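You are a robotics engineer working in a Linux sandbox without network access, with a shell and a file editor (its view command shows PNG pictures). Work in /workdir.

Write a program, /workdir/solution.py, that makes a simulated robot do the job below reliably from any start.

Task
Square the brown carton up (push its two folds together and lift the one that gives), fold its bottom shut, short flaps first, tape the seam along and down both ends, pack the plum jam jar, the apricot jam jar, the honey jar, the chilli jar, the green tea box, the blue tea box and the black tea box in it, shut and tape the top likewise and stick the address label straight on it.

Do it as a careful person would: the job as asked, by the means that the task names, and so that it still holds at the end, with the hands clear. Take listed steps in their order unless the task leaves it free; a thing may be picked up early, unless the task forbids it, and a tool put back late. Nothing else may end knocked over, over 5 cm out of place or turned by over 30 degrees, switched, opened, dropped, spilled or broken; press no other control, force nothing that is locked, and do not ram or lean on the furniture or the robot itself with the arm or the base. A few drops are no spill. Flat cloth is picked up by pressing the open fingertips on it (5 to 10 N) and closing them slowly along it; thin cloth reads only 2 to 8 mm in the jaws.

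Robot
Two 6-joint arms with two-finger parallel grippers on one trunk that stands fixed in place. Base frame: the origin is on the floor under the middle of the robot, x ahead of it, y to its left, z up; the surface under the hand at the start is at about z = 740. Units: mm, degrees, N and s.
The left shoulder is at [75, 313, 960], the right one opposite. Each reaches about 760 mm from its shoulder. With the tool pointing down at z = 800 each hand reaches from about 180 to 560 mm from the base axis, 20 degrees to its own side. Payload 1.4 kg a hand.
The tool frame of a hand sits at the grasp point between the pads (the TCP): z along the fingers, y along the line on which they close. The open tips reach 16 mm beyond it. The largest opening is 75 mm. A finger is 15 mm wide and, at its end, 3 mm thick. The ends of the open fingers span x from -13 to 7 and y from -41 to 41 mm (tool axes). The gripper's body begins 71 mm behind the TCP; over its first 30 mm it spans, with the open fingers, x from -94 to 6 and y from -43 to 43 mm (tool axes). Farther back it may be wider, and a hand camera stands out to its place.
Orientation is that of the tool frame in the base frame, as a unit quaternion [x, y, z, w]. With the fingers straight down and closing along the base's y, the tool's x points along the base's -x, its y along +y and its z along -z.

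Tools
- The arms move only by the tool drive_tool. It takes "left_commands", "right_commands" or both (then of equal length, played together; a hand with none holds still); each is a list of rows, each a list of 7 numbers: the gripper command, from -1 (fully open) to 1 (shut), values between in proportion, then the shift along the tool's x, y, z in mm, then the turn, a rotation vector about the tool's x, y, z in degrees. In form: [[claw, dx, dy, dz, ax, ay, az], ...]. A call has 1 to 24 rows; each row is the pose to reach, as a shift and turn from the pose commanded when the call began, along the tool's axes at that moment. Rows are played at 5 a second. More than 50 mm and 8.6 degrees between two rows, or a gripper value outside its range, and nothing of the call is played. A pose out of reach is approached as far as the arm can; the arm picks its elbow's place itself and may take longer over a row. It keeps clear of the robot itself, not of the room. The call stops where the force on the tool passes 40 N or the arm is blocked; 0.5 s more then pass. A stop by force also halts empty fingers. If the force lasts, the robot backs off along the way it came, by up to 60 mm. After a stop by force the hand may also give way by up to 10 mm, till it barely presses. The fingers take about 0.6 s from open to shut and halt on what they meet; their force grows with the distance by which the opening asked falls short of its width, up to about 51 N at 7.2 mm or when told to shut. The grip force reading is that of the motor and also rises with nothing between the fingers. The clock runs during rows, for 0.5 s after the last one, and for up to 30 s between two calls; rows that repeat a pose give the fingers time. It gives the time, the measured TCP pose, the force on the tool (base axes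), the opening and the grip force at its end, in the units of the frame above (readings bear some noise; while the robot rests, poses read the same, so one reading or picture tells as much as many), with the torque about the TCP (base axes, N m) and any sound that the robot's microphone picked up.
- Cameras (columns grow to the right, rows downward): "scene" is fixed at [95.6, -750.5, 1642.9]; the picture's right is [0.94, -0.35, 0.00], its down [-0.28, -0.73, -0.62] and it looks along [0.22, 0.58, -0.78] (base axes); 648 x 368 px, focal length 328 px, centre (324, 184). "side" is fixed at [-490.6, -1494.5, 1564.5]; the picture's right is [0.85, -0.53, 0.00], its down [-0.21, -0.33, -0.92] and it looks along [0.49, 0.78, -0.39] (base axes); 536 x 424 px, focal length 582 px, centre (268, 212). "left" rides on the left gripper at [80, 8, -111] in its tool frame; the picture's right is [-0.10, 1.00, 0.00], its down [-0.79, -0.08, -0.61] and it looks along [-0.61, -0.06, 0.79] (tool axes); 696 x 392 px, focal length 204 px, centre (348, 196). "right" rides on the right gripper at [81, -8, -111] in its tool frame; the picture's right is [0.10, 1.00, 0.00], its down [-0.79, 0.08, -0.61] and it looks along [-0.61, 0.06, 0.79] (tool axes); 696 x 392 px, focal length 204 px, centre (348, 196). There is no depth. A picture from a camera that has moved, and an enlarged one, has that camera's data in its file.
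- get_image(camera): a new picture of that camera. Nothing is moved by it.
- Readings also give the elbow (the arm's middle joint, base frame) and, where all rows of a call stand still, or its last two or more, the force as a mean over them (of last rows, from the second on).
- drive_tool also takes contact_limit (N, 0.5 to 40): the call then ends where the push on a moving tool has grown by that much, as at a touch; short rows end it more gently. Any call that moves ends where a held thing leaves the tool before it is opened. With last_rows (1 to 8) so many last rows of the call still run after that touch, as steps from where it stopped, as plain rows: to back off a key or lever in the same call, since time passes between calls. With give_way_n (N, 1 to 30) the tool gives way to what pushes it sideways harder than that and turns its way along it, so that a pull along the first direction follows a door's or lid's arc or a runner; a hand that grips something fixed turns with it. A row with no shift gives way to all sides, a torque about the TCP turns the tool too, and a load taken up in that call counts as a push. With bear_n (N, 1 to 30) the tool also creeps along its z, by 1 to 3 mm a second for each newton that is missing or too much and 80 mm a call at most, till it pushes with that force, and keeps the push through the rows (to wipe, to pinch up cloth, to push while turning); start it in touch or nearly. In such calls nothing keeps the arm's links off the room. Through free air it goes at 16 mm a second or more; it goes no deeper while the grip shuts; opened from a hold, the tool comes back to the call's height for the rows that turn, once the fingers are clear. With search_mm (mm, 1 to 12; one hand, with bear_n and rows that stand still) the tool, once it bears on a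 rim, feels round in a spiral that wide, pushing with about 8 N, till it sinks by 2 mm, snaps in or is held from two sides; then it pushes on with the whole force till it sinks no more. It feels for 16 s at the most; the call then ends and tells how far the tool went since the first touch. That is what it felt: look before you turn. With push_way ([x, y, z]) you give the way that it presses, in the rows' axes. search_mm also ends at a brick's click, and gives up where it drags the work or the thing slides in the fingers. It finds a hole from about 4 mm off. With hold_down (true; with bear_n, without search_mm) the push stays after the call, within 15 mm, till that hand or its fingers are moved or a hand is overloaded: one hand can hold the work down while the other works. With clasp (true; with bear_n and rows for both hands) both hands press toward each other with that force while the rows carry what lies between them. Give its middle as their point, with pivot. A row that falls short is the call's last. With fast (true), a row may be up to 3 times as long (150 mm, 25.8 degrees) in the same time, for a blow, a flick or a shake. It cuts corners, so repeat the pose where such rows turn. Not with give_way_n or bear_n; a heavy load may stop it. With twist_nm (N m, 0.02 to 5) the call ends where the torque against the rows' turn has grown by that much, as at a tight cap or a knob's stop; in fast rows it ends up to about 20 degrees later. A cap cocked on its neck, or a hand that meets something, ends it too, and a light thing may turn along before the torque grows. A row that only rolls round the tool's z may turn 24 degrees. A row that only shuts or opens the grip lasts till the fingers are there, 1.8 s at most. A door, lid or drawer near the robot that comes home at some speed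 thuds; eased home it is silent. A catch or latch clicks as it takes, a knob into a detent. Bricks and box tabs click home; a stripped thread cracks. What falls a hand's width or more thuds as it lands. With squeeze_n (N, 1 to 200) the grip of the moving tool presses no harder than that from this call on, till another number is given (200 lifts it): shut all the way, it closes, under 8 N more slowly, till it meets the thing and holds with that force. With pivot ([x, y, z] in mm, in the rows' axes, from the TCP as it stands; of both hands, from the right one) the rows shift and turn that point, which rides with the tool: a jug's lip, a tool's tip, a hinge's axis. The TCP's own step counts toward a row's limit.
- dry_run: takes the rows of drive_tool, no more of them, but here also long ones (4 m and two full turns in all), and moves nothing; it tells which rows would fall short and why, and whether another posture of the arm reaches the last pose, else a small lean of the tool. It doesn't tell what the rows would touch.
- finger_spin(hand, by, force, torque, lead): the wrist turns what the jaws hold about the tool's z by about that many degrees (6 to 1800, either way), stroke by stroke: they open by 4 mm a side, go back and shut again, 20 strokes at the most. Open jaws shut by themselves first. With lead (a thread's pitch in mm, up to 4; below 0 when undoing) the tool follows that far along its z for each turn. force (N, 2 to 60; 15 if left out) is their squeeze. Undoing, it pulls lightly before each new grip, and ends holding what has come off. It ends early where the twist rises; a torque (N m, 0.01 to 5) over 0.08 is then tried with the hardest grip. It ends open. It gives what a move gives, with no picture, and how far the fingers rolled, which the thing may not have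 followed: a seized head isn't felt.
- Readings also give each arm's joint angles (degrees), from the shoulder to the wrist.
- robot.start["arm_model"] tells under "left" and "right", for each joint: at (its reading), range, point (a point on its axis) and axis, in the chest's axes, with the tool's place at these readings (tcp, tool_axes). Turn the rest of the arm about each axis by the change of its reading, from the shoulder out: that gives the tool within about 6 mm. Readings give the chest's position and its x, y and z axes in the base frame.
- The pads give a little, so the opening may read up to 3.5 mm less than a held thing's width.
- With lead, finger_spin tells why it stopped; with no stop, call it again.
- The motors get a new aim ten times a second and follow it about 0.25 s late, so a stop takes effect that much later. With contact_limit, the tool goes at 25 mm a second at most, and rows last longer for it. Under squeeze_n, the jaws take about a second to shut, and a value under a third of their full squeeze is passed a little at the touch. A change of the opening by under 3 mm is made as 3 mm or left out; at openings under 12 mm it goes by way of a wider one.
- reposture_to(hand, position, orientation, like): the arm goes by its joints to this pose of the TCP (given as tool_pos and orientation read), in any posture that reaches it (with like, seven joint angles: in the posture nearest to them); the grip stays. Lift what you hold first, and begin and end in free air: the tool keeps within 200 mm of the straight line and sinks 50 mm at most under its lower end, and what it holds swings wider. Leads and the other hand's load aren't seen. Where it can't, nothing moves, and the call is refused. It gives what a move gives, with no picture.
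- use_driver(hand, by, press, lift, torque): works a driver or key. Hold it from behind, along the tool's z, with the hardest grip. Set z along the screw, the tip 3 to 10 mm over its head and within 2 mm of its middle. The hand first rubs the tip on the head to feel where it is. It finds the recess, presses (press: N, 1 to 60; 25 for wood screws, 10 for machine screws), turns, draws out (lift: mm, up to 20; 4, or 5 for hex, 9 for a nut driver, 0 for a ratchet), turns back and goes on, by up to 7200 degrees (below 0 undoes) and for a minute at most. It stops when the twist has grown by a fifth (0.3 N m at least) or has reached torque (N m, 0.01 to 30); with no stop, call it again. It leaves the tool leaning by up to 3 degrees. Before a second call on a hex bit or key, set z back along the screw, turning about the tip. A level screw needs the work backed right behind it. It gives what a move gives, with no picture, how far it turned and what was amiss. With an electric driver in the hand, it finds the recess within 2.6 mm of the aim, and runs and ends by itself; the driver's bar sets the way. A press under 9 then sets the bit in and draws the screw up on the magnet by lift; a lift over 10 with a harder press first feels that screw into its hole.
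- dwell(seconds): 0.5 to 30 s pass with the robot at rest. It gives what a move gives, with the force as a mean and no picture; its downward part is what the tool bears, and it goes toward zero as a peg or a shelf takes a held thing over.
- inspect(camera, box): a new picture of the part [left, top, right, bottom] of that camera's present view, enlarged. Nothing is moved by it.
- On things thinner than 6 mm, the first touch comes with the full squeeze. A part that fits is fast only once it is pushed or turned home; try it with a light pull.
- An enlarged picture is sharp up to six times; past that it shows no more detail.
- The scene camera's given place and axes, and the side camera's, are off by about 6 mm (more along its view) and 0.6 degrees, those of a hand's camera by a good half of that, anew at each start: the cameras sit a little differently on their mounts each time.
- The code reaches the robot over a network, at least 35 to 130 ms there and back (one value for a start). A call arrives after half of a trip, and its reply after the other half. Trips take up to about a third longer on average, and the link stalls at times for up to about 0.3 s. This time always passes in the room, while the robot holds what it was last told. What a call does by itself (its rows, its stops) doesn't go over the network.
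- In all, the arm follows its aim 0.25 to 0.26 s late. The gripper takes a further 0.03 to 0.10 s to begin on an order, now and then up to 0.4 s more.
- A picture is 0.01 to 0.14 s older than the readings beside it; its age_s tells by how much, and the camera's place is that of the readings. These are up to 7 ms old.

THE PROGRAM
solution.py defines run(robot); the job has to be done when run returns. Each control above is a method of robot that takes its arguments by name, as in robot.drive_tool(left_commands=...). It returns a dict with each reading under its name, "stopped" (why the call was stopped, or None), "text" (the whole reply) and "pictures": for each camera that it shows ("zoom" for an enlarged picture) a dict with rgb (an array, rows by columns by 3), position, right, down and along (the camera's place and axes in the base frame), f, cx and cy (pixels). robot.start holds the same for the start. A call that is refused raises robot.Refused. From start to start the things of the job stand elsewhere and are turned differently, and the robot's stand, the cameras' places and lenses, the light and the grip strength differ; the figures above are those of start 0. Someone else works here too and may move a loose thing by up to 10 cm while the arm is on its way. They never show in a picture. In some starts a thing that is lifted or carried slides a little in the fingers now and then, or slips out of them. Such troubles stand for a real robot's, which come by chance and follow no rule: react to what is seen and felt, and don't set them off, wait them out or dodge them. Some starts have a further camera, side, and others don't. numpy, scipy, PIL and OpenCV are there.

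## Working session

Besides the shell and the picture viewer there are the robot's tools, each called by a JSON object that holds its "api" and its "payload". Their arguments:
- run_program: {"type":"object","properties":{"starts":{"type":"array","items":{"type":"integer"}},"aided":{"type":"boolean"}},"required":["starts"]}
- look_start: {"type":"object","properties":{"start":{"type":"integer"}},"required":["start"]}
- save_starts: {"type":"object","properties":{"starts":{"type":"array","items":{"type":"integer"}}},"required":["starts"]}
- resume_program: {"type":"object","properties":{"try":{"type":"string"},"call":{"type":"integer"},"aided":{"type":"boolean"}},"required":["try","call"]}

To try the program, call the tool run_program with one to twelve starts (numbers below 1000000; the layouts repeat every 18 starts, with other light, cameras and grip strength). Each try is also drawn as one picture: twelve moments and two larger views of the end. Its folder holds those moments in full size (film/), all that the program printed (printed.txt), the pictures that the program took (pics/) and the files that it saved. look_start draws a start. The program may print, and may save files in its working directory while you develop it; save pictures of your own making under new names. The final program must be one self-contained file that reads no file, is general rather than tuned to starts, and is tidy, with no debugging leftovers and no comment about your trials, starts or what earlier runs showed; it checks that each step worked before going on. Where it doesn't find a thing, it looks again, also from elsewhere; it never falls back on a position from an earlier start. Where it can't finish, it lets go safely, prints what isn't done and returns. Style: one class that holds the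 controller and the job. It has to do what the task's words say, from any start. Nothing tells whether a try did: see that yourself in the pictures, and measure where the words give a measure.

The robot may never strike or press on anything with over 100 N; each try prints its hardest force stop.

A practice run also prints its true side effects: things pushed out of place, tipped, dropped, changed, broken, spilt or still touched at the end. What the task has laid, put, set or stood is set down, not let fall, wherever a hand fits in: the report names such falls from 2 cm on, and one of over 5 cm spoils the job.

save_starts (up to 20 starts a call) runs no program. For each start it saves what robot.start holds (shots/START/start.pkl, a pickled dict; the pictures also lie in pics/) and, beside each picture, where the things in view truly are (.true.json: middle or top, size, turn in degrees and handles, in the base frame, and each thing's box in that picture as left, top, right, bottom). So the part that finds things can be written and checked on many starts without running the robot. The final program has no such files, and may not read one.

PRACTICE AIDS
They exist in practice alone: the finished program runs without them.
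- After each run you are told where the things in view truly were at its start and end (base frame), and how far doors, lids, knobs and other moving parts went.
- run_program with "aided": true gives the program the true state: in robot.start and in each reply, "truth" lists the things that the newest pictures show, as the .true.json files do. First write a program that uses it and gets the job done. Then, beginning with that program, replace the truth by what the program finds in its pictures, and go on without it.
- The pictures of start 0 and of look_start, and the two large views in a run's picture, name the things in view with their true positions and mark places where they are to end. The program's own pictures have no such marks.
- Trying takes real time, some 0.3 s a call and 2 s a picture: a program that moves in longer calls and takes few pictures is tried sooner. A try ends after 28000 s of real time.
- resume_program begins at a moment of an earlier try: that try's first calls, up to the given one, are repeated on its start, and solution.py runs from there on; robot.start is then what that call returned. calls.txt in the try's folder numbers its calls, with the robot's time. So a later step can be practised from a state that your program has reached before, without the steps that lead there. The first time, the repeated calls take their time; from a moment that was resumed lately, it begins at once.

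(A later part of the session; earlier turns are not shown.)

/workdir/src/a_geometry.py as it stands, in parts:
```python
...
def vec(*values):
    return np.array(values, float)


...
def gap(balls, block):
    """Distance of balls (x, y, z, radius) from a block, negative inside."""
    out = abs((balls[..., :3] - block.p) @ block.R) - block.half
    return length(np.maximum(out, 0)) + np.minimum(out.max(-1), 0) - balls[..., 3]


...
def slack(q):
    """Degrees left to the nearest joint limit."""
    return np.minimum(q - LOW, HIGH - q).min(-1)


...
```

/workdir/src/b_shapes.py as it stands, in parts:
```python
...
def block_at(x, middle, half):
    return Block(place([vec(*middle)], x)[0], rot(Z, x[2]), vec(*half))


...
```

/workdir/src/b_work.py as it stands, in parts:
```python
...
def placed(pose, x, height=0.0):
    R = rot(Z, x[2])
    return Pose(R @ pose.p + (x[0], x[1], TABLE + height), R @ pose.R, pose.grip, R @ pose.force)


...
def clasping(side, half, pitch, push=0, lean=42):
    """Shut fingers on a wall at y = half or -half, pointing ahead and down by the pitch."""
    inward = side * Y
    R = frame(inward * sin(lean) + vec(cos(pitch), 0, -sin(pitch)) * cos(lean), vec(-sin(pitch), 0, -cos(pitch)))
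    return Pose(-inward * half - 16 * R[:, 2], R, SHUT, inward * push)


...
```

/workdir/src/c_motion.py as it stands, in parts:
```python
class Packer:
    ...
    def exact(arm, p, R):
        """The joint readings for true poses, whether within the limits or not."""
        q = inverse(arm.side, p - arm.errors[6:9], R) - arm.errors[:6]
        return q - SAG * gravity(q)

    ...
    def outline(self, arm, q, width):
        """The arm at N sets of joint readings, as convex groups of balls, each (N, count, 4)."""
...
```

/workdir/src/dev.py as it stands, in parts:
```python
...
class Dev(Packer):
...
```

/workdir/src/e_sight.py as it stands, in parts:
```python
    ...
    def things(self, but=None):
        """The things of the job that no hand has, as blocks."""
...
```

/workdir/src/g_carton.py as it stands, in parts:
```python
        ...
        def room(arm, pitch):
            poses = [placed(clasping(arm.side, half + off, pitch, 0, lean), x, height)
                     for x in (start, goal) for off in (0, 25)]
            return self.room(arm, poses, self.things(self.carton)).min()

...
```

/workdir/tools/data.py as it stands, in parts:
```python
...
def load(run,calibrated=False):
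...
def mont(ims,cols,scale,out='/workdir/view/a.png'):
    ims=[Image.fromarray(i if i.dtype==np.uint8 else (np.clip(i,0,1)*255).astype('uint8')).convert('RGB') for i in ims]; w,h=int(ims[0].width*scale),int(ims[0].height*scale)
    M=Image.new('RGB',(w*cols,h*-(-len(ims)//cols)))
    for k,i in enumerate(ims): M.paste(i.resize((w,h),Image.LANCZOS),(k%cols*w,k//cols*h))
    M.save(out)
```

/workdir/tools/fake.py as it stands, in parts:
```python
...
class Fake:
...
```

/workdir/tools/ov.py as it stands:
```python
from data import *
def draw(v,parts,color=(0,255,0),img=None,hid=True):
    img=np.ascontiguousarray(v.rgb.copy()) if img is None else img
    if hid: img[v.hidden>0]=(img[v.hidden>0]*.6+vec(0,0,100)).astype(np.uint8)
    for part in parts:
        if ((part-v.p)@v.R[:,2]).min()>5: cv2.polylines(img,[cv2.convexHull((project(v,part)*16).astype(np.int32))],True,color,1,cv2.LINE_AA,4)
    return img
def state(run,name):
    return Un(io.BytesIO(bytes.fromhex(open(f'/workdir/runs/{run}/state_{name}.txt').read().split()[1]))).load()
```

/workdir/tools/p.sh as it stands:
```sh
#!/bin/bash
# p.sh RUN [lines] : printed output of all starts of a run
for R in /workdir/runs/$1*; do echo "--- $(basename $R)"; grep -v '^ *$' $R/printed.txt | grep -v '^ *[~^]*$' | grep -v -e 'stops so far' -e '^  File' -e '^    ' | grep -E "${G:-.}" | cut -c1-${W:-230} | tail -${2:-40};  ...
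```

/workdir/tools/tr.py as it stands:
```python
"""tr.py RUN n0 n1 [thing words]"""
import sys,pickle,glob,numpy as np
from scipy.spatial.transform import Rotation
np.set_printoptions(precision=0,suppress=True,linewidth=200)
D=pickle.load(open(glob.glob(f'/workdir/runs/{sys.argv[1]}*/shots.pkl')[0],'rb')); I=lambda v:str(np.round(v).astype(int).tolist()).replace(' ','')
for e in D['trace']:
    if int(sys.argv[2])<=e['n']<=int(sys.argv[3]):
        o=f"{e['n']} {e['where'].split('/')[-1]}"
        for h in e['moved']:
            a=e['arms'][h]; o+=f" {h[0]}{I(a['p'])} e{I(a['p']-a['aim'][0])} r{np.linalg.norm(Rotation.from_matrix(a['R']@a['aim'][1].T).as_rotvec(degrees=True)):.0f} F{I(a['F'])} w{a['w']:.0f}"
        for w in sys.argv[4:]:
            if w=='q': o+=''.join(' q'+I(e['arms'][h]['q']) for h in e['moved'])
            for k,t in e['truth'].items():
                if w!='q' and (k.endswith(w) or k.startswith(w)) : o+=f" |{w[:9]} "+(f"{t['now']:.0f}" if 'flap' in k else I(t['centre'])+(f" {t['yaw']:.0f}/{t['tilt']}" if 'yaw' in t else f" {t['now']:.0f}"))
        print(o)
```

```bash
cd /workdir/tools; python tr.py 073_start61 570 580 q "black tea box"; G='.' W=190 ./p.sh 073_start61 300 | grep -A12 -B8 "579 heard" | cut -c1-170; cat > /tmp/f.py <<'E'
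import sys; sys.path.insert(0,'/workdir/tools')
from ov import *
d,V=load('073_start61',True)
print([v.s['truth'].get('black tea box') for v in V[93:102:2]])
S=state('073_start61','t627'); print([(g.look,g.x,g.size,g.packed) for g in S['goods']],S['table'],S['carton'])
mont([V[k].rgb for k in (93,95,96,97,99,101)],3,.7)
E
python /tmp/f.py; cat sim.py
```

```text
570 move:928 l[539,301,863] e[-1,0,3] r0 F[-4,0,-1] w70 q[8,47,67,65,99,-101] |black tea [542,302,774] 71/0
572 take_good:1303 l[538,305,843] e[-1,2,3] r0 F[0,0,1] w70 q[8,48,70,60,99,-102] |black tea [542,302,774] 71/0
573 settle:835 l[541,303,841] e[2,0,1] r1 F[-1,0,1] w70 q[8,48,70,60,98,-102] |black tea [542,302,774] 71/0
574 take:1251 l[537,303,809] e[-2,0,-1] r1 F[0,0,0] w70 q[8,51,73,55,98,-102] |black tea [542,302,774] 71/0
575 jaws:842 l[539,303,807] e[0,0,-3] r0 F[0,-1,3] w39 q[8,51,74,54,98,-102] |black tea [542,302,774] 71/0
576 jaws:842 l[539,303,807] e[0,0,-3] r0 F[0,0,2] w39 q[8,51,74,54,98,-102] |black tea [542,302,774] 71/0
577 take:1256 l[539,303,844] e[0,0,-6] r1 F[-1,0,-2] w39 q[8,49,68,62,98,-102] |black tea [541,302,810] 71/1
579 move:928 l[551,303,1022] e[181,311,-3] r159 F[0,0,0] w21 q[9,35,55,74,101,-101] |black tea [662,346,766] 76/90
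580 recover:1965 l[545,300,1068] e[1,0,-3] r0 F[0,0,-1] w0 q[10,32,49,78,102,-101] |black tea [662,346,766] 76/90
  [515|88] gold [543 250   7] d=[-1  3  0] s=0.84 k=0/1 chilli e=[-2.  3.] z=771
  [522|89] carton [395  22  51   0   0   2  -5   2] d=[0 0 0] s=0.93 k=0/1 true [391.  21. 792.] yaw 50 wall 89 bb90 fb90 lb90 rb90 bt0 ft1 lt0 rt0
  [533|90] green [399 439 100] d=[ 0  1 -1] s=0.78 k=0/1 green e=[-5. -1.] z=774 yaw e=1
  [541|91] carton [395  22  51   0   0   1  -4   2] d=[0 0 0] s=0.92 k=0/1 true [391.  21. 792.] yaw 50 wall 89 bb90 fb90 lb90 rb90 bt0 ft1 lt0 rt0
  [553|92] black [647 312  52] d=[ 3 -3 -3] s=0.94 k=0/1 black e=[-1. -1.] z=774 yaw e=0
  [568|93] black [540 302 253] d=[0 2 3] s=0.85 k=0/1 black e=[-2. -0.] z=774 yaw e=2
  [571|94] black [539 304 252] d=[-1  2 -1] s=0.82 k=0/1 black e=[-3.  2.] z=774 yaw e=1
  [578|95] carton [395  22  51   0   0   2  -4   2] d=[0 0 0] s=0.93 k=0/1 true [391.  21. 792.] yaw 50 wall 89 bb90 fb90 lb90 rb90 bt0 ft1 lt0 rt0
  ## 579 heard: thud
  ## 579 stopped in row 8 (left hand): the held thing left the tool; the commanded pose is now the measured one
  !! [579|95] pack_next:1391/move:928
Trying again: stopped in row 8 (left hand): the held thing left the tool; the commanded pose is now the measured one.
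[579] trouble t=1190 l p=[ 551.   302.9 1022.2] e=[0. 0. 0.] r=[0. 0. 0.] F=[-0.1  0.5 -0.2] w=21.3 q=[   9   35   55   74  101 -101]
[579] trouble t=1190 r p=[ 279.7 -145.  1076.8] e=[-0.6  2.9 10.1] r=[ 1.1 -1.5  0.2] F=[-0.5 -0.2 -0.4] w=0.0 q=[ 20 -13  99  68  65   0]
  [594|99] blue [668 219  57] d=[0 0 4] s=0.82 k=0/1 blue e=[-1.  2.] z=774 yaw e=1
  [609|100] blue [521 218 229] d=[ 1 -2 -1] s=0.74 k=0/1 blue e=[-1.  0.] z=774 yaw e=1
  [611|101] blue [521 218 228] d=[ 0  0 -1] s=0.90 k=0/1 blue e=[-1.  0.] z=774 yaw e=-0
  [619|102] carton [394  23  51   0   0   1  -5   2] d=[-1  2  0] s=0.90 k=0/1 true [391.  21. 792.] yaw 50 wall 89 bb90 fb90 lb90 rb90 bt0 ft1 lt0 rt0
  !! [627|102] pack_next:1377/set_aside:1345
Trying again: there is no way to move a good.
[627] trouble t=1273 l p=[372.5  -6.9 947.8] e=[ 2.9 -0.  -2.2] r=[ 0.2 -0.4 -0. ] F=[-0.3 -0.6 -1. ] w=51.1 q=[36 39 62 80 83 85]
[{'centre': [542.0, 302.0, 774.0], 'yaw': 71.0, 'tilt': 0}, {'centre': [662.0, 346.0, 766.0], 'yaw': 76.0, 'tilt': 90}, {'centre': [662.0, 346.0, 766.0], 'yaw': 76.0, 'tilt': 90}, {'centre': [662.0, 346.0, 766.0], 'yaw': 76.0, 'tilt': 90}, {'centre': [662.0, 346.0, 766.0], 'yaw': 76.0, 'tilt': 90}]
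[('gold', array([383.7,  93.5,  50.6]), array([46., 46., 62.]), True), ('gold', array([324.6,  80.2, 140.6]), array([46., 46., 62.]), True), ('gold', array([408.9, -51.5, 230.5]), array([46., 46., 62.]), True), ('gold', array([470.2,  23.6,  50.6]), array([46., 46., 62.]), True), ('green', array([425.8,  55.9,  50.6]), array([52., 40., 68.]), True), ('blue', array([366.8, -13.5, 230.7]), array([52., 40., 68.]), True), ('black', array([658.2, 346.6, 164.5]), array([68., 40., 52.]), False)] namespace(near=np.float64(265.0), middle=np.float64(-50.0)) namespace(name='the carton', x=array([394.4,  23.4,  50.7,   0.4,   0. ,   1.3,  -5.1,   1.9]), stance=Stance(R=array([[1., 0., 0.],
       [0., 1., 0.],
       [0., 0., 1.]]), lower=90, height=52.3), maybe=[], support=np.float64(0.9032258064516129))
"""offline dry run with ideal perception: python3 tools/sim.py LAYOUT..."""
import sys,os,pickle,glob,time,traceback; sys.path.insert(0,'/workdir'); sys.path.insert(0,'/workdir/tools')
from fake import *
import solution
TABLES={0:(220,-150),1:(165,55),2:(265,0),3:(265,-45),4:(215,-45),5:(265,0)}
def truth(i):
    for f in sorted(glob.glob('/workdir/runs/*_start*/shots.pkl')):
        if int(f.split('start')[1].split('/')[0])%18==i:
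            D=pickle.load(open(f,'rb'))
            if len(D['shots'])>20:
                T={}
                for s in D['shots'][:34]:
                    for k,t in s['truth'].items(): T.setdefault(k,t)
                if 'red tape gun' in T: return T,D['shots'][-1].get('table')
    return None,None
class Sim(Dev):
    def __init__(s,i):
        s.i=i; s.log=[]; super().__init__(Fake(i)); s.worst={}
    @staticmethod
    def order(arm,q,force): return Pose(*forward(arm.side,q)[:2])
    def pose(s,arm): return s.true_pose(arm,s.joints(arm))
    def settle(s,*a): s.robot.t+=.7
    def resume(s,arm): pass
    def mark(s,n): pass
    def photo(s,arm): s.robot.t+=.2; return s.aim_camera(SimpleNamespace(arm=arm,q=s.joints(arm),f=204,middle=vec(0,0),colour=0,hidden=0))
    def jaws(s,arm,width,squeeze=200):
        super().jaws(arm,width,squeeze)
        if width==0:
            w=getattr(s,'wexp',3); s.wexp=3; s.robot.r[arm.name+'_gripper_width']=w; return w
        return width
    def take(s,arm,thing,pose,width,*a,**k): s.wexp=width-1.5; s.was=thing.name; super().take(arm,thing,pose,width,*a,**k)
    def check_hold(s,arm): pass
    def survey(s):
        T,tab=truth(s.i); s.rest(s.right,s.left); t=T['brown carton inside']; v=level(t['yaw']+90.); u=np.cross(Z,v); C=vec(*t['top'])+44.6*v-85*u
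        s.carton=SimpleNamespace(name='carton',x=vec(C[0],C[1],t['yaw']+90),stance=None,maybe=[])
        s.table=SimpleNamespace(**tab) if tab else SimpleNamespace(near=TABLES[s.i][0],middle=TABLES[s.i][1])
        if os.environ.get('NEAR'): s.table.near=int(os.environ['NEAR'])
        g=T['red tape gun']; s.gun=SimpleNamespace(name='gun',x=vec(*g['handles'][0][:2],g['yaw'])); s.gun.home=s.gun.x
        l=T['address label']; s.label=SimpleNamespace(name='label',x=vec(*l['centre'][:2],l['yaw']+90),stuck=False)
        for k,t in T.items():
            if k.endswith((' jar','tea box')): s.goods.append(SimpleNamespace(name=k,look='gold' if k.endswith('jar') else k.split()[0],size=JAR[0] if k.endswith('jar') else TEA[0],floor=0.,packed=False,x=vec(*t['centre'][:2],t['yaw'])))
        s.surveyed=True; s.robot.t+=110
    def locate(s,thing,name,guesses,views,extent,arms,*a):
        if not views: s.views_of(np.vstack(guesses[0][0](thing.x)).mean(0),arms,3-len(arms))
        return 0
    def check_grip(s): pass
    def attempt(s,step,arms,*a): return step(*a)
    def on_feeder(s): s.fed=not getattr(s,'fed',False); return s.fed
    def check_good(s,*a): pass
    def go(s,left=None,right=None,**k):
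        fr=[f for f in traceback.extract_stack() if f.filename.endswith('solution.py') and f.name not in('go','work','drive','move','approach','attempt','roll','rest','photos','views_of','<lambda>')]
        where=f'{fr[-1].name}:{fr[-1].lineno}' if fr else '?'
        old={a.name:a.aim for a in s.arms}; super().go(left,right,**k)
        if not s.surveyed: return
        ways={a.name:([w] if isinstance(w,Pose) else list(w)) for a,w in zip(s.arms,(left,right)) if w is not None}
        n=len(next(iter(ways.values()))); Q={}; C={}
        for a in s.arms:
            W=[old[a.name]]+ways.get(a.name,[a.aim]*n); W=[w._replace(grip=a.aim.grip) if w.grip is None else w for w in W]
            P=[between(x,y,t) for x,y in zip(W,W[1:]) for t in((.5,1) if n>4 else(.25,.5,.75,1))]
            q=vec(*[s.solve(a,p) for p in P]); Q[a.name]=np.hstack(s.outline(a,q,a.aim.grip))
            C[a.name]=np.hstack(s.outline(a,vec(*[inverse(a.side,*Packer.order(a,qq,p.force)[:2]) for qq,p in zip(q,P)]),a.aim.grip))
            if a.name not in ways: continue
            got=s.true_pose(a,q); miss=length(got.p-vec(*[p.p for p in P])).max(); rm=max(length(rotvec(r@p.R.T)) for r,p in zip(got.R,P))
            if miss>2 or rm>4: kk=np.argmin(slack(q)); s.flag(where,a,f'miss {miss:.0f}mm {rm:.0f}deg q={q[kk].round().astype(int)}',miss+rm)
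            balls=Q[a.name]; front=np.hstack(s.outline(a,q,a.aim.grip)[:-3])
            c=min(gap(front,PLATFORM).min()-18,gap(front,MAST).min()-30)
            if c<0: s.flag(where,a,f'body {c:.0f}',-c)
            cm=[Packer.order(a,qq,p.force) for qq,p in zip(q,P)]; cam=vec(*[np.r_[c.p+c.R@hand_balls(a.side,0)[-1][-1,:3],0] for c in cm]); c=gap(cam,PLATFORM).min()
            if c<62: s.flag(where,a,f'cam {c:.0f}',-c)
            items=[(f'env{j}',b) for j,b in enumerate(s.surroundings())]+[(g.name,good_block(g)) for g in s.goods if g is not a.held and not g.packed]+[('gun',b) for b in gun_blocks(s.gun.x) if a.held is not s.gun]+[('feeder',block_at(s.label.x,(12,0,38),(75,60,38)))]
            for name,b in items:
                c=gap(balls,b).min()
                if c<2 and not (name=='feeder' and fr[-1].name=='take_label') and not (fr[-1].name=='put' and name==getattr(s,'was',None)): s.flag(where,a,f'{name} {c:.0f}',-c,name)
        c=s.apart(Q['left'],Q['right']).min()
        if c<8: s.flag(where,s.left,f'arms {c:.0f}',-c)
        c=min(s.apart(C['left'],C['right'][:,-17:]).min(),s.apart(C['right'],C['left'][:,-17:]).min())
        if c<52: s.flag(where,s.left,f'links {c:.0f}',-c)
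    def flag(s,where,a,text,val,kind=None):
        key=(where,a.name[0],kind or text.split()[0])
        if val>s.worst.get(key,(-99,))[0]: s.worst[key]=(val,text)
    def move_gun(s,x): print('   gun',s.gun.x,'->',x); super().move_gun(x)
    def set_aside(s,g): x=g.x; super().set_aside(g); print('   aside',g.name,x,'->',g.x)
solution.sample=lambda image,pixels,outside=0: np.zeros(4) if outside else np.array([[1,1,1],[1,1,.1],[1,1,.1],[1,1,1.]])
solution.fit=lambda v,n,s,g,*a,**k: SimpleNamespace(x=g,support=1.)
solution.search=solution.fit; solution.FITS.append(SimpleNamespace(x=0,support=1.))
def simulate(i,last=99,first=0):
    d=Sim(i)
    for k,(name,step,_,*args) in enumerate([('survey',d.survey,0)]+list(d.steps())):
        if k>last: break
        t=time.process_time(); d.worst={}
        try: step(*args)
        except Exception: print(i,name," ".join(f"{f.name}:{f.lineno}" for f in traceback.extract_tb(sys.exc_info()[2])),sys.exc_info()[1]); return d
        if k==0: print('layout',i,vars(d.table),'C',d.carton.x,'G',d.gun.x,'L',d.label.x)
        txt='; '.join(f'{w} {h} {v[1]}' for (w,h,_),v in d.worst.items())
        if txt or os.environ.get('V'): print(f' {k} {name} t={d.robot.t:.0f} cpu={time.process_time()-t:.0f}: {txt}')
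    print(' total',round(d.robot.t),'calls',d.n)
    return d
if __name__=='__main__':
    for i in sys.argv[1:]: simulate(int(i),int(os.environ.get('LAST',99)))
```

```bash
cd /workdir/tools; cat > /tmp/mv.py <<'E'
"""things that moved while not held"""
import sys,pickle,glob,numpy as np
for f in sorted(glob.glob(f'/workdir/runs/{sys.argv[1]}*/shots.pkl')):
    D=pickle.load(open(f,'rb')); last={}; out=[]
    for e in D['trace']:
        for k,t in e['truth'].items():
            if 'centre' not in t or (k.startswith('brown carton') and k!='brown carton') or k=='address label': continue
            c=np.array(t['centre'])
            if k in last:
                n0,c0,y0,near0=last[k]; near=min(np.linalg.norm(a['p']-c) for a in e['arms'].values())
                if np.linalg.norm(c-c0)>12 and (k in('label feeder',) or not k.endswith(('jar','box','gun','carton')) or (abs(c[2]-c0[2])<2 and near>(260 if k.endswith(('carton','gun')) else 90) and near0>(260 if k.endswith(('carton','gun')) else 90) and e['n']-n0<12)):
                    out.append(f"{k} {n0}->{e['n']} {e['where']} {c0.astype(int).tolist()}{y0}->{c.astype(int).tolist()}{t.get('yaw')}")
            last[k]=(e['n'],c,t.get('yaw'),min(np.linalg.norm(a['p']-c) for a in e['arms'].values()))
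    print(f.split('/')[-2],*out,sep='\n   ')
E
python /tmp/mv.py 073 | cut -c1-150
```

```text
073_start54
   plum jam jar 697->698 guarded/drag_to:1573 [382, 94, 778]-125.0->[406, 22, 778]-121.0
   apricot jam jar 697->698 guarded/drag_to:1573 [463, 16, 778]-59.0->[493, -49, 778]-55.0
   honey jar 697->698 guarded/drag_to:1573 [326, 77, 778]124.0->[352, 2, 778]128.0
   chilli jar 697->698 guarded/drag_to:1573 [398, -55, 778]76.0->[434, -125, 778]81.0
   green tea box 697->698 guarded/drag_to:1573 [419, 48, 777]49.0->[446, -21, 778]54.0
   blue tea box 697->698 guarded/drag_to:1573 [322, 19, 781]-132.0->[352, -57, 781]-128.0
   black tea box 697->698 guarded/drag_to:1573 [367, -16, 777]47.0->[399, -88, 778]51.0
   plum jam jar 815->816 slide/bring:1481 [407, 23, 778]-121.0->[459, -2, 778]-173.0
   chilli jar 815->816 slide/bring:1481 [434, -125, 778]81.0->[359, -113, 778]28.0
   green tea box 815->816 slide/bring:1481 [447, -21, 777]53.0->[449, -59, 777]1.0
   blue tea box 815->816 slide/bring:1481 [353, -57, 781]-127.0->[364, -7, 781]-180.0
   black tea box 815->816 slide/bring:1481 [400, -88, 777]51.0->[368, -64, 777]-2.0
073_start55
   plum jam jar 607->608 guarded/drag_to:1573 [376, 99, 778]-130.0->[409, 20, 778]-127.0
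   apricot jam jar 607->608 guarded/drag_to:1573 [457, 16, 778]125.0->[495, -58, 778]128.0
   honey jar 607->608 guarded/drag_to:1573 [317, 75, 778]63.0->[351, -7, 778]66.0
   chilli jar 607->608 guarded/drag_to:1573 [397, -61, 778]-99.0->[439, -138, 778]-95.0
   green tea box 607->608 guarded/drag_to:1573 [358, -19, 777]-131.0->[398, -99, 777]-127.0
   blue tea box 607->608 guarded/drag_to:1573 [414, 54, 777]51.0->[450, -23, 778]54.0
   black tea box 607->608 guarded/drag_to:1573 [317, 16, 781]-130.0->[355, -66, 781]-127.0
   plum jam jar 718->719 slide/bring:1481 [418, 16, 778]-128.0->[463, 72, 778]-172.0
   chilli jar 718->719 slide/bring:1481 [446, -142, 778]-96.0->[372, -61, 778]-140.0
   green tea box 718->719 slide/bring:1481 [405, -103, 777]-128.0->[370, -4, 777]-173.0
   blue tea box 718->719 slide/bring:1481 [458, -27, 777]54.0->[461, 13, 777]9.0
   black tea box 718->719 slide/bring:1481 [363, -70, 781]-127.0->[363, 50, 781]-172.0
   label feeder 713->721 slide/bring:1485 [439, -355, 777]-90.0->[380, -349, 777]-50.0
073_start56
   plum jam jar 517->518 guarded/drag_to:1573 [401, -54, 778]-16.0->[440, -127, 778]-12.0
   apricot jam jar 517->518 guarded/drag_to:1573 [463, 16, 778]12.0->[497, -53, 778]16.0
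   honey jar 517->518 guarded/drag_to:1573 [379, 91, 778]-160.0->[408, 15, 778]-156.0
   chilli jar 517->518 guarded/drag_to:1573 [326, 81, 778]80.0->[355, 1, 778]84.0
   green tea box 517->518 guarded/drag_to:1573 [328, 15, 781]-132.0->[362, -63, 781]-128.0
   blue tea box 517->518 guarded/drag_to:1573 [427, 56, 777]-132.0->[459, -16, 778]-128.0
   black tea box 517->518 guarded/drag_to:1573 [361, -25, 777]-132.0->[398, -102, 778]-128.0
   apricot jam jar 622->623 slide/bring:1481 [497, -54, 778]16.0->[469, -90, 778]-35.0
   honey jar 622->623 slide/bring:1481 [408, 15, 778]-155.0->[466, 23, 778]154.0
   green tea box 622->623 slide/bring:1481 [362, -65, 781]-128.0->[375, 8, 781]-178.0
   blue tea box 622->623 slide/bring:1481 [458, -16, 777]-128.0->[473, -36, 777]-178.0
   black tea box 622->623 slide/bring:1481 [398, -103, 777]-127.0->[369, -44, 777]-178.0
073_start57
   plum jam jar 573->574 guarded/drag_to:1573 [378, 92, 778]-25.0->[409, 15, 778]-20.0
   apricot jam jar 573->574 guarded/drag_to:1573 [463, 20, 778]-2.0->[499, -49, 778]3.0
   honey jar 573->574 guarded/drag_to:1573 [322, 78, 778]42.0->[355, -3, 778]47.0
   chilli jar 573->574 guarded/drag_to:1573 [400, -60, 778]87.0->[444, -135, 778]91.0
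   green tea box 573->574 guarded/drag_to:1573 [319, 17, 781]48.0->[356, -65, 781]53.0
   blue tea box 573->574 guarded/drag_to:1573 [423, 53, 777]49.0->[457, -20, 778]54.0
   black tea box 573->574 guarded/drag_to:1573 [364, -16, 777]48.0->[404, -93, 778]52.0
   plum jam jar 686->687 slide/bring:1481 [411, 15, 778]-20.0->[461, 2, 778]-72.0
   apricot jam jar 686->687 slide/bring:1481 [500, -50, 778]3.0->[465, -109, 778]-49.0
   green tea box 686->687 slide/bring:1481 [358, -65, 781]53.0->[365, -5, 781]1.0
   blue tea box 686->687 slide/bring:1481 [458, -20, 777]54.0->[462, -57, 777]2.0
   black tea box 686->687 slide/bring:1481 [405, -94, 777]52.0->[372, -61, 777]0.0
073_start58
   plum jam jar 101->102 take_good/move:928 [350, 286, 771]-109.0->[252, 286, 771]-101.0
   plum jam jar 658->659 guarded/drag_to:1573 [401, -57, 778]-24.0->[436, -130, 778]-20.0
   apricot jam jar 658->659 guarded/drag_to:1573 [467, 23, 778]47.0->[497, -46, 778]51.0
   honey jar 658->659 guarded/drag_to:1573 [329, 76, 778]-160.0->[356, -3, 778]-156.0
   chilli jar 658->659 guarded/drag_to:1573 [377, 89, 778]-128.0->[403, 14, 778]-124.0
   green tea box 658->659 guarded/drag_to:1573 [326, 16, 781]49.0->[357, -62, 781]53.0
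   blue tea box 658->659 guarded/drag_to:1573 [423, 57, 777]50.0->[451, -15, 778]54.0
   black tea box 658->659 guarded/drag_to:1573 [370, -17, 777]-131.0->[403, -92, 778]-128.0
   apricot jam jar 855->856 slide/bring:1481 [497, -46, 778]51.0->[467, -107, 778]-1.0
   chilli jar 855->856 slide/bring:1481 [404, 14, 778]-124.0->[457, 4, 778]-175.0
   green tea box 855->856 slide/bring:1481 [359, -61, 781]53.0->[369, -7, 781]1.0
   blue tea box 855->856 slide/bring:1481 [452, -15, 777]54.0->[463, -52, 777]2.0
   black tea box 855->856 slide/bring:1481 [404, -93, 777]-128.0->[373, -63, 777]-179.0
073_start59
   plum jam jar 689->690 guarded/drag_to:1573 [318, 78, 778]-20.0->[347, -1, 778]-16.0
   apricot jam jar 689->690 guarded/drag_to:1573 [461, 20, 778]166.0->[493, -48, 778]170.0
   honey jar 689->690 guarded/drag_to:1573 [378, 91, 778]13.0->[406, 16, 778]17.0
   chilli jar 689->690 guarded/drag_to:1573 [392, -59, 778]60.0->[431, -132, 778]64.0
   green tea box 689->690 guarded/drag_to:1573 [314, 16, 781]49.0->[348, -63, 781]53.0
   blue tea box 689->690 guarded/drag_to:1573 [424, 53, 777]-131.0->[454, -18, 778]-127.0
   black tea box 689->690 guarded/drag_to:1573 [358, -22, 777]49.0->[394, -98, 777]53.0
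   apricot jam jar 797->798 slide/bring:1481 [494, -47, 778]170.0->[461, -83, 778]118.0
   honey jar 797->798 slide/bring:1481 [408, 18, 778]16.0->[459, 26, 778]-35.0
   chilli jar 797->798 slide/bring:1481 [431, -131, 778]64.0->[356, -85, 778]12.0
   green tea box 797->798 slide/bring:1481 [349, -60, 781]52.0->[360, 24, 781]1.0
   blue tea box 797->798 slide/bring:1481 [455, -17, 777]-127.0->[461, -33, 777]-179.0
   black tea box 797->798 slide/bring:1481 [395, -96, 777]53.0->[361, -35, 777]1.0
073_start60
   plum jam jar 546->547 guarded/drag_to:1573 [340, 80, 778]-64.0->[365, 4, 779]-59.0
   apricot jam jar 546->547 guarded/drag_to:1573 [416, -58, 778]68.0->[453, -127, 778]73.0
   honey jar 546->547 guarded/drag_to:1573 [482, 16, 778]-15.0->[512, -47, 778]-10.0
   chilli jar 546->547 guarded/drag_to:1573 [400, 93, 778]163.0->[424, 22, 778]168.0
   green tea box 546->547 guarded/drag_to:1573 [374, -24, 777]-133.0->[408, -97, 778]-128.0
   blue tea box 546->547 guarded/drag_to:1573 [436, 47, 777]47.0->[464, -20, 778]52.0
   black tea box 546->547 guarded/drag_to:1573 [334, 19, 781]47.0->[365, -58, 781]52.0
   honey jar 641->642 slide/bring:1481 [512, -48, 778]-9.0->[478, -113, 778]-62.0
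   chilli jar 641->642 slide/bring:1481 [425, 21, 778]168.0->[479, -2, 778]116.0
   green tea box 641->642 slide/bring:1481 [409, -98, 777]-127.0->[375, -62, 777]-180.0
   blue tea box 641->642 slide/bring:1481 [464, -21, 777]52.0->[469, -59, 777]0.0
   black tea box 641->642 slide/bring:1481 [366, -59, 781]53.0->[380, -4, 781]0.0
073_start61
073_start62
   honey jar 100->101 take_good/move:928 [493, 258, 771]65.0->[491, 317, 771]67.0
   carton leaflet 348->428 recover/recover:1965 [813, -86, 873]-88.0->[829, -88, 873]-84.0
073_start63
   plum jam jar 623->624 guarded/drag_to:1573 [484, 27, 778]172.0->[516, -41, 778]176.0
   apricot jam jar 623->624 guarded/drag_to:1573 [337, 92, 778]142.0->[365, 14, 778]146.0
   honey jar 623->624 guarded/drag_to:1573 [399, 94, 778]-127.0->[426, 20, 778]-123.0
   chilli jar 623->624 guarded/drag_to:1573 [421, -49, 778]12.0->[459, -120, 778]16.0
   green tea box 623->624 guarded/drag_to:1573 [340, 23, 781]-130.0->[373, -55, 781]-126.0
   blue tea box 623->624 guarded/drag_to:1573 [382, -11, 777]-130.0->[417, -85, 778]-126.0
   black tea box 623->624 guarded/drag_to:1573 [447, 65, 777]-129.0->[476, -6, 778]-125.0
   plum jam jar 843->844 slide/bring:1481 [516, -43, 778]177.0->[489, -101, 778]124.0
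   honey jar 843->844 slide/bring:1481 [426, 18, 778]-122.0->[482, 7, 778]-174.0
   blue tea box 843->844 slide/bring:1481 [418, -89, 777]-126.0->[393, -52, 777]-178.0
   black tea box 843->844 slide/bring:1481 [476, -8, 777]-124.0->[492, -48, 777]-176.0
073_start64
   plum jam jar 553->554 guarded/drag_to:1573 [381, 95, 778]158.0->[413, 23, 778]162.0
   apricot jam jar 553->554 guarded/drag_to:1573 [474, 32, 778]126.0->[510, -33, 778]130.0
   honey jar 553->554 guarded/drag_to:1573 [329, 84, 778]116.0->[362, 9, 778]120.0
   chilli jar 553->554 guarded/drag_to:1573 [411, -45, 778]-136.0->[452, -115, 778]-132.0
   green tea box 553->554 guarded/drag_to:1573 [322, 20, 781]-130.0->[359, -56, 781]-126.0
   blue tea box 553->554 guarded/drag_to:1573 [368, -15, 777]51.0->[407, -87, 777]54.0
   black tea box 553->554 guarded/drag_to:1573 [428, 59, 777]-129.0->[463, -10, 777]-125.0
   plum jam jar 775->776 slide/bring:1481 [417, 19, 778]162.0->[468, 36, 778]111.0
   apricot jam jar 775->776 slide/bring:1481 [514, -39, 778]130.0->[484, -75, 778]79.0
   green tea box 775->776 slide/bring:1481 [363, -60, 781]-126.0->[373, 29, 781]-177.0
   blue tea box 775->776 slide/bring:1481 [411, -92, 777]54.0->[378, -29, 777]3.0
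073_start65
   plum jam jar 508->509 guarded/drag_to:1573 [411, -59, 778]114.0->[450, -132, 778]118.0
   apricot jam jar 508->509 guarded/drag_to:1573 [336, 73, 778]-159.0->[366, -5, 778]-155.0
   honey jar 508->509 guarded/drag_to:1573 [393, 88, 778]-26.0->[422, 13, 778]-23.0
   chilli jar 508->509 guarded/drag_to:1573 [477, 17, 778]82.0->[510, -51, 778]86.0
   green tea box 508->509 guarded/drag_to:1573 [376, -23, 777]-130.0->[412, -98, 778]-126.0
   blue tea box 508->509 guarded/drag_to:1573 [444, 54, 777]-129.0->[475, -17, 778]-125.0
   black tea box 508->509 guarded/drag_to:1573 [335, 12, 781]-131.0->[369, -67, 781]-127.0
   honey jar 615->616 slide/bring:1481 [422, 14, 778]-23.0->[473, 1, 778]-74.0
   chilli jar 615->616 slide/bring:1481 [510, -51, 778]86.0->[477, -108, 778]34.0
   green tea box 615->616 slide/bring:1481 [412, -98, 777]-127.0->[379, -60, 777]-178.0
   blue tea box 615->616 slide/bring:1481 [475, -17, 777]-125.0->[482, -60, 777]-177.0
   black tea box 615->616 slide/bring:1481 [369, -66, 781]-127.0->[378, -7, 781]-178.0
```

```bash
cd /workdir/tools; python tr.py 073_start55 711 738 "label feeder" "red tape gun" | cut -c1-210; grep -n "tape gun\|label \[" ../runs/073_start55/printed.txt | cut -c1-120
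```

```text
711 move:928 l[274,134,835] e[-2,3,0] r0 F[2,0,0] w0
713 move:928 l[294,321,1023] e[-1,1,3] r1 F[1,-1,-2] w0 |label fee [439,-355,777] -90/0
714 move:928 r[568,-169,927] e[0,0,6] r1 F[-2,0,-1] w0
715 move:928 l[287,52,922] e[-2,3,-2] r2 F[2,0,1] w0
716 clasp:1475 l[308,37,813] e[-1,2,-1] r0 F[-1,0,0] w0 r[546,-155,822] e[-1,0,12] r1 F[-3,0,1] w0
717 settle:835 l[311,31,817] e[3,-3,4] r1 F[-2,2,0] w0 r[549,-153,802] e[1,1,-8] r0 F[-5,1,0] w0
718 clasp:1477 l[332,17,821] e[8,-5,7] r2 F[-6,4,1] w0 r[537,-140,805] e[6,2,-5] r4 F[11,-7,-3] w0
719 bring:1481 l[402,140,820] e[-11,-8,6] r3 F[-5,8,2] w0 r[434,-119,826] e[19,-2,16] r5 F[3,-10,2] w0
720 bring:1484 l[409,171,813] e[-3,-2,-1] r1 F[2,0,0] w0 r[414,-140,808] e[-1,1,-2] r0 F[1,1,-2] w0
721 bring:1485 l[410,218,876] e[1,1,3] r1 F[2,0,0] w0 r[425,-185,876] e[7,2,6] r2 F[0,0,-1] w0 |label fee [380,-349,777] -50/0
722 move:928 l[361,129,957] e[1,-2,3] r0 F[1,0,-1] w0
724 move:928 l[294,322,1024] e[-1,2,4] r0 F[0,1,0] w0 |label fee [380,-349,777] -50/0
725 move:928 r[311,-113,992] e[1,0,1] r1 F[0,0,-2] w0
727 move:928 r[295,-321,1019] e[0,-1,-1] r0 F[-2,0,-2] w0 |label fee [380,-349,777] -50/0
728 move:928 r[548,-451,840] e[1,0,3] r1 F[-2,2,0] w60 |label fee [380,-349,777] -50/0 |red tape  [572,-399,769] 46/0
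730 take_gun:1742 r[548,-446,799] e[-3,3,-1] r1 F[0,-1,0] w49 |label fee [380,-349,777] -50/0 |red tape  [572,-399,769] 46/0
731 settle:835 r[554,-448,800] e[3,0,0] r1 F[-3,1,0] w49 |label fee [380,-349,777] -50/0 |red tape  [572,-399,769] 46/0
732 take:1251 r[561,-436,765] e[0,2,3] r0 F[-3,1,0] w49 |label fee [380,-349,777] -50/0 |red tape  [572,-399,769] 46/0
733 settle:835 r[559,-438,762] e[-1,0,0] r0 F[0,0,2] w49 |label fee [380,-349,777] -50/0 |red tape  [572,-399,769] 46/0
734 jaws:842 r[559,-439,760] e[-1,0,-2] r1 F[-2,3,3] w22 |label fee [380,-349,777] -50/0 |red tape  [572,-398,769] 45/0
735 jaws:842 r[559,-439,760] e[-1,0,-2] r1 F[-3,2,2] w22 |label fee [380,-349,777] -50/0 |red tape  [572,-398,769] 45/0
736 take:1256 r[559,-439,794] e[-2,0,-8] r1 F[0,0,-5] w22 |label fee [380,-349,777] -50/0 |red tape  [569,-398,802] 45/2
737 move:928 r[344,-232,906] e[11,-5,99] r4 F[2,1,-4] w22 |label fee [380,-349,777] -50/0 |red tape  [385,-217,911] 2/2
738 move:928 r[325,-227,805] e[-8,-1,-2] r1 F[0,0,-2] w22 |label fee [380,-349,777] -50/0 |red tape  [368,-216,811] -2/1
1:  [79|33] tape gun [ 289 -226   -1] d=[-61 114  -1] s=0.92 k=0/1 true [283.0, -229.0, 769.0] 0.0
2:  [79|33] label [ 417 -351    0] d=[ 67 -11   0] s=0.97 k=0/1 true [413.0, -355.0, 815.0] 0.0
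7:  [81|34] tape gun [ 293 -226    1] d=[4 0 2] s=0.91 k=0/1 true [283.0, -229.0, 769.0] 0.0
8:  [97|35] tape gun [ 540 -459   49] d=[ 0  1 -1] s=0.93 k=0/1 true [528.0, -465.0, 769.0] 48.0
22:  [262|54] tape gun [ 539 -455   49] d=[-1  3  0] s=0.80 k=0/1 true [528.0, -465.0, 769.0] 48.0
34:  [354|67] tape gun [ 538 -461   48] d=[-1 -6 -1] s=0.74 k=0/1 true [527.0, -471.0, 769.0] 47.0
64:  [651|100] tape gun [ 535 -463   47] d=[-3 -2 -1] s=0.78 k=0/1 true [525.0, -473.0, 769.0] 47.0
73:  [729|111] tape gun [ 530 -470   46] d=[-5 -7 -1] s=0.94 k=0/1 true [519.0, -478.0, 769.0] 46.0
74:  [745|112] tape gun [ 291 -228   -1] d=[ 3 -1  0] s=0.93 k=0/1 true [281.0, -231.0, 769.0] -3.0
75:== putting the tape gun back: n=745 t=1593 shots=112
76:  [750|114] label [ 366 -362   41] d=[-51 -12  40] s=0.95 k=0/1 true [360.0, -366.0, 815.0] 40.0
79:  label [377.7  -7.3  98.4] 0.62 carton [420.6   9.4   8.7] {'name': 'address label', 'centre': [371.0, 2.0, 845.0], 
```

```bash
cd /workdir/tools; cat > /tmp/sl.py <<'E'
"""slides of goods in the left hand"""
import sys,pickle,glob,numpy as np
np.set_printoptions(precision=0,suppress=True)
for f in sorted(glob.glob(f'/workdir/runs/{sys.argv[1]}*/shots.pkl')):
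    D=pickle.load(open(f,'rb')); out=[]; cur=None; count=0
    for e in D['trace']:
        a=e['arms']['left']; fn=e['where'].split('/')
        if fn[-1].startswith('take:') and a['w']<56 and a['aim'][2]==0:
            G=[(np.linalg.norm(np.array(t['centre'])-a['p']),k) for k,t in e['truth'].items() if k.endswith((' jar','tea box'))]
            if G and min(G)[0]<50 and 'left' in e['moved']: cur=[min(G)[1],[]]; count+=1
        if cur:
            t=e['truth'].get(cur[0])
            if a['aim'][2]!=0 or a['w']<30:
                L=cur[1]; d=[x[1]-L[0][1] for x in L]; k=int(np.argmax([abs(x[2]) for x in d]))
                if abs(d[k][2])>4 or max(x[2] for x in L)-min(x[2] for x in L)>9 and 0: out.append(f"{cur[0]} n{L[0][0]} slide z "+' '.join(f'{x[2]:.0f}' for x in d)+' tilt '+' '.join(str(x[2]) for x in L))
                cur=None
            elif t: cur[1].append((e['n'],(np.array(t['centre'])-a['p'])@a['R'],t['tilt']))
    print(f.split('/')[-2],count,*out,sep='  ')
E
python /tmp/sl.py 073 | cut -c1-420
```

```text
073_start54  11  chilli jar n557 slide z 0 1 2 4 4 4 4 3 tilt 1 17 11 3 2 2 1 1
073_start55  9
073_start56  11
073_start57  12  honey jar n143 slide z 0 -2 -3 -3 -4 -5 -4 tilt 1 3 2 1 1 0 0  black tea box n500 slide z 0 4 4 3 4 tilt 2 3 2 0 0  green tea box n537 slide z 0 4 4 5 4 4 tilt 2 2 0 1 1 1
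073_start58  10
073_start59  9  black tea box n634 slide z 0 7 12 14 15 14 13 14 tilt 2 23 9 5 5 4 0 0
073_start60  11  chilli jar n441 slide z 0 -4 -4 -4 -4 tilt 3 1 1 1 1
073_start61  11
073_start62  1
073_start63  10  plum jam jar n449 slide z 0 4 3 2 3 3 2 3 tilt 1 10 10 1 2 2 1 1  honey jar n517 slide z 0 -10 -10 -10 -10 -10 -10 tilt 3 1 1 1 1 0 1  black tea box n553 slide z 0 2 4 4 4 4 3 4 tilt 1 11 11 3 2 3 3 3  green tea box n589 slide z 0 -9 -10 -10 -10 -9 tilt 1 2 1 1 1 1
073_start64  12  plum jam jar n124 slide z 0 -0 -1 4 3 4 tilt 1 0 0 2 1 1  honey jar n422 slide z 0 4 5 5 5 6 4 5 tilt 1 16 14 0 1 1 1 1  blue tea box n479 slide z 0 7 7 8 1 2 tilt 2 8 8 8 0 0  blue tea box n496 slide z 0 1 6 5 5 6 4 5 tilt 3 22 8 2 2 2 1 1
073_start65  8  blue tea box n434 slide z 0 5 5 4 5 4 4 5 tilt 1 13 16 11 11 11 7 6  black tea box n472 slide z 0 -2 -4 -4 -4 -2 tilt 1 2 1 1 1 1
```

```bash
cd /workdir/tools; cat > /tmp/f.py <<'E'
import sys; sys.path.insert(0,'/workdir/tools')
from ov import *
D=pickle.load(open('/workdir/runs/073_start55/shots.pkl','rb')); d=Dev(Fake(1)); d.left.errors,d.right.errors=D['shots'][60]['errors']
B=block_at(vec(417,-351,0),(12,0,38),(75,60,38)); last=None
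for e in D['trace']:
    g=gap(np.hstack(d.outline(d.right,e['arms']['right']['q'][None],0)),B).min()
    if 708<=e['n']<=722: print(e['n'],e['t'],e['where'],round(g),e['arms']['right']['q'].round(),e['truth'].get('label feeder'),e['heard'])
E
python /tmp/f.py; grep -l "not where it was\|is not to be seen" ../runs/0[67]*/printed.txt | wc -l; cat > /tmp/mv2.py <<'E'
import sys,pickle,glob,numpy as np
for f in sorted(glob.glob('/workdir/runs/0[67]*/shots.pkl')):
    D=pickle.load(open(f,'rb')); last={}
    for e in D.get('trace',[]):
        for k,t in e['truth'].items():
            if 'centre' not in t or (k.startswith('brown carton') and k!='brown carton') or k=='address label': continue
            c=np.array(t['centre']); near=min(np.linalg.norm(a['p']-c) for a in e['arms'].values())
            if k in last:
                n0,c0,y0,near0=last[k]
                if np.linalg.norm(c-c0)>25 and abs(c[2]-c0[2])<2 and c[2] not in(777,778,779,781) +(0,) and 'move:' in e['where'] and e['n']-n0<4 and min(near,near0)>60 and not(k.endswith('gun') and 19<e['arms']['right']['w']<24) or (k=='label feeder' and np.linalg.norm(c-c0)>12):
                    print(f.split('/')[-2],k,n0,e['n'],round(e['t']),e['where'],c0,y0,c,t.get('yaw'),round(near0),round(near))
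            last[k]=(e['n'],c,t.get('yaw'),near)
E
python /tmp/mv2.py | cut -c1-170 | head -20
```

```text
708 1524.4 stay/move:928 201 [ -5.  -5. 100.  79.  90.  -3.] {'centre': [439.0, -355.0, 777.0], 'yaw': -90.0, 'tilt': 0} []
709 1527.0 photos/move:928 201 [ -5.  -5. 100.  79.  90.  -3.] None []
711 1530.3 photos/move:928 201 [ -5.  -5. 100.  79.  90.  -3.] None []
713 1533.7 stay/move:928 200 [ -5.  -5. 100.  79.  90.  -3.] {'centre': [439.0, -355.0, 777.0], 'yaw': -90.0, 'tilt': 0} []
714 1538.1 clasp/move:928 122 [  3.  57.  39.  73.  42. -58.] None []
715 1541.8 clasp/move:928 122 [  3.  57.  38.  73.  42. -59.] None []
716 1543.8 slide/clasp:1475 16 [  4.  68.  43.  69.  38. -59.] None []
717 1544.8 clasp/settle:835 7 [  4.  71.  42.  68.  38. -58.] None []
718 1547.4 slide/clasp:1477 3 [  5.  64.  55.  59.  37. -58.] None []
719 1552.0 slide/bring:1481 98 [ 17.  22. 139. -32.  73.  13.] None []
720 1554.2 slide/bring:1484 79 [ 13.  22. 141. -29.  69.  11.] None []
721 1555.4 slide/bring:1485 79 [  5.   9. 138. -11.  63.   5.] {'centre': [380.0, -349.0, 777.0], 'yaw': -50.0, 'tilt': 0} []
722 1557.5 photos/move:928 81 [  5.   9. 138. -10.  62.   4.] None []
15
067_start45 apricot jam jar 100 101 214 take_good/move:883 [352. 262. 771.] 178.0 [299. 311. 771.] -170.0 261 94
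071_start48 brown carton 321 322 708 drag_to/move:896 [ 414. -139.  864.] 89.0 [ 415. -181.  864.] 90.0 268 242
071_start49 red tape gun 619 620 1267 photos/move:896 [ 358. -439.  769.] -99.0 [ 377. -409.  769.] -97.0 67 125
071_start51 brown carton 266 267 595 lay_gun/move:896 [ 381. -141.  876.] -32.0 [ 318. -113.  876.] -42.0 357 298
071_start52 brown carton 450 452 1030 photos/move:896 [ 444. -143.  863.] 89.0 [ 477. -172.  863.] 127.0 250 242
071_start52 brown carton 473 475 1088 stay/move:896 [ 509. -260.  865.] 90.0 [ 489. -228.  864.] 63.0 157 253
073_start55 label feeder 713 721 1555 slide/bring:1485 [ 439. -355.  777.] -90.0 [ 380. -349.  777.] -50.0 287 197
073_start58 plum jam jar 101 102 226 take_good/move:928 [350. 286. 771.] -109.0 [252. 286. 771.] -101.0 257 120
073_start62 honey jar 100 101 212 take_good/move:928 [493. 258. 771.] 65.0 [491. 317. 771.] 67.0 323 100
```

```bash
cd /workdir/tools; cat > /tmp/f.py <<'E'
import sys; sys.path.insert(0,'/workdir/tools')
from ov import *
d=Dev(Fake(1)); d.__dict__.update(state('073_start55','s9')); print(d.carton.x,d.gun.x,d.label.x)
start=d.carton.x[:3]; goal=vec(420,9,2)
for arm in d.arms:
  for lean in (30,20):
    print(arm.name,lean)
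    for p in range(35,86,10):
        poses=[placed(clasping(arm.side,124+off,p,0,lean),x,60) for off,x in [(25,start)]+[(0,x) for x in np.linspace(start,goal,6)]+[(25,goal)]]
        print(p,d.room(arm,poses,d.things(d.carton)).round(),(2*slack(d.exact(arm,vec(*[q.p for q in poses]),vec(*[q.R for q in poses])))).round())
E
python /tmp/f.py
```

```text
[431.5 -55.3  53.    1.9  90.2  84.6  86.9  88. ] [ 535.1 -463.    47. ] [ 417.  -350.7    0.4]
left 30
35 [-16.   4.   8.  18.   8.   7.  15.  11.] [28. 37. 45. 20.  8.  7. 15. 11.]
45 [-15.   6.   9.  20.  17.  19.  30.  27.] [36. 42. 43. 25. 17. 19. 30. 27.]
55 [-9. 10. 14. 26. 28. 34. 47. 45.] [41. 46. 43. 31. 28. 34. 47. 45.]
65 [ 8. 24. 29. 38. 40. 51. 60. 60.] [44. 47. 44. 38. 40. 51. 67. 65.]
75 [29. 43. 46. 46. 54. 61. 61. 61.] [43. 48. 46. 46. 54. 69. 89. 87.]
85 [39. 48. 49. 55. 62. 62. 62. 62.] [ 39.  48.  49.  55.  69.  88. 112. 110.]
left 20
35 [-5.  8. 15. 22. 22. 15. 16. 11.] [ 1.  8. 62. 41. 22. 15. 16. 11.]
45 [-3. 17. 17. 24. 32. 28. 32. 28.] [16. 22. 67. 45. 32. 28. 32. 28.]
55 [ 6. 25. 26. 33. 43. 44. 51. 47.] [27. 31. 67. 51. 43. 44. 51. 47.]
65 [25. 38. 43. 51. 56. 60. 61. 60.] [35. 38. 67. 57. 56. 61. 72. 68.]
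75 [41. 43. 61. 61. 61. 61. 62. 61.] [41. 43. 68. 66. 70. 80. 94. 91.]
85 [46. 47. 62. 62. 62. 62. 63. 62.] [ 46.  47.  71.  75.  85. 100. 111. 110.]
right 30
35 [ 9. -9. -8.  3. 22. 45. 28. 26.] [56. 57. 62. 74. 71. 47. 28. 26.]
45 [13. -1. -2.  7. 24. 52. 44. 42.] [31. 54. 75. 84. 91. 65. 44. 42.]
55 [-17.  21.  21.  25.  37.  59.  60.  59.] [-17.  21.  73.  93. 102.  85.  62.  61.]
65 [-17. -17.  38.  47.  55.  61.  60.  60.] [-17. -17.  38.  79. 107. 109.  83.  82.]
75 [-23. -21. -17.  42.  62.  62.  61.  61.] [-23. -21. -17.  42.  77. 107. 106. 105.]
85 [-32. -31. -23. -17.  41.  63.  62.  62.] [-32. -31. -23. -17.  41.  74. 102.  99.]
right 20
35 [-12.  -6.   1.  16.  38.  42.  29.  25.] [68. 69. 81. 84. 60. 42. 29. 25.]
45 [ 4.  7. 11. 22. 42. 59. 45. 41.] [ 84.  85.  93. 105.  80.  60.  45.  41.]
55 [30. 32. 34. 41. 56. 60. 60. 60.] [ 56.  71. 105. 114. 103.  82.  65.  61.]
65 [-17.  36.  58.  62.  62.  61.  61.  61.] [-17.  36.  71.  98. 122. 106.  87.  84.]
75 [-17. -17.  31.  62.  63.  62.  62.  62.] [-17. -17.  31.  62.  86. 107. 111. 108.]
85 [-19. -18. -17.  18.  49.  63.  63.  63.] [-19. -18. -17.  18.  49.  73.  94.  93.]
```

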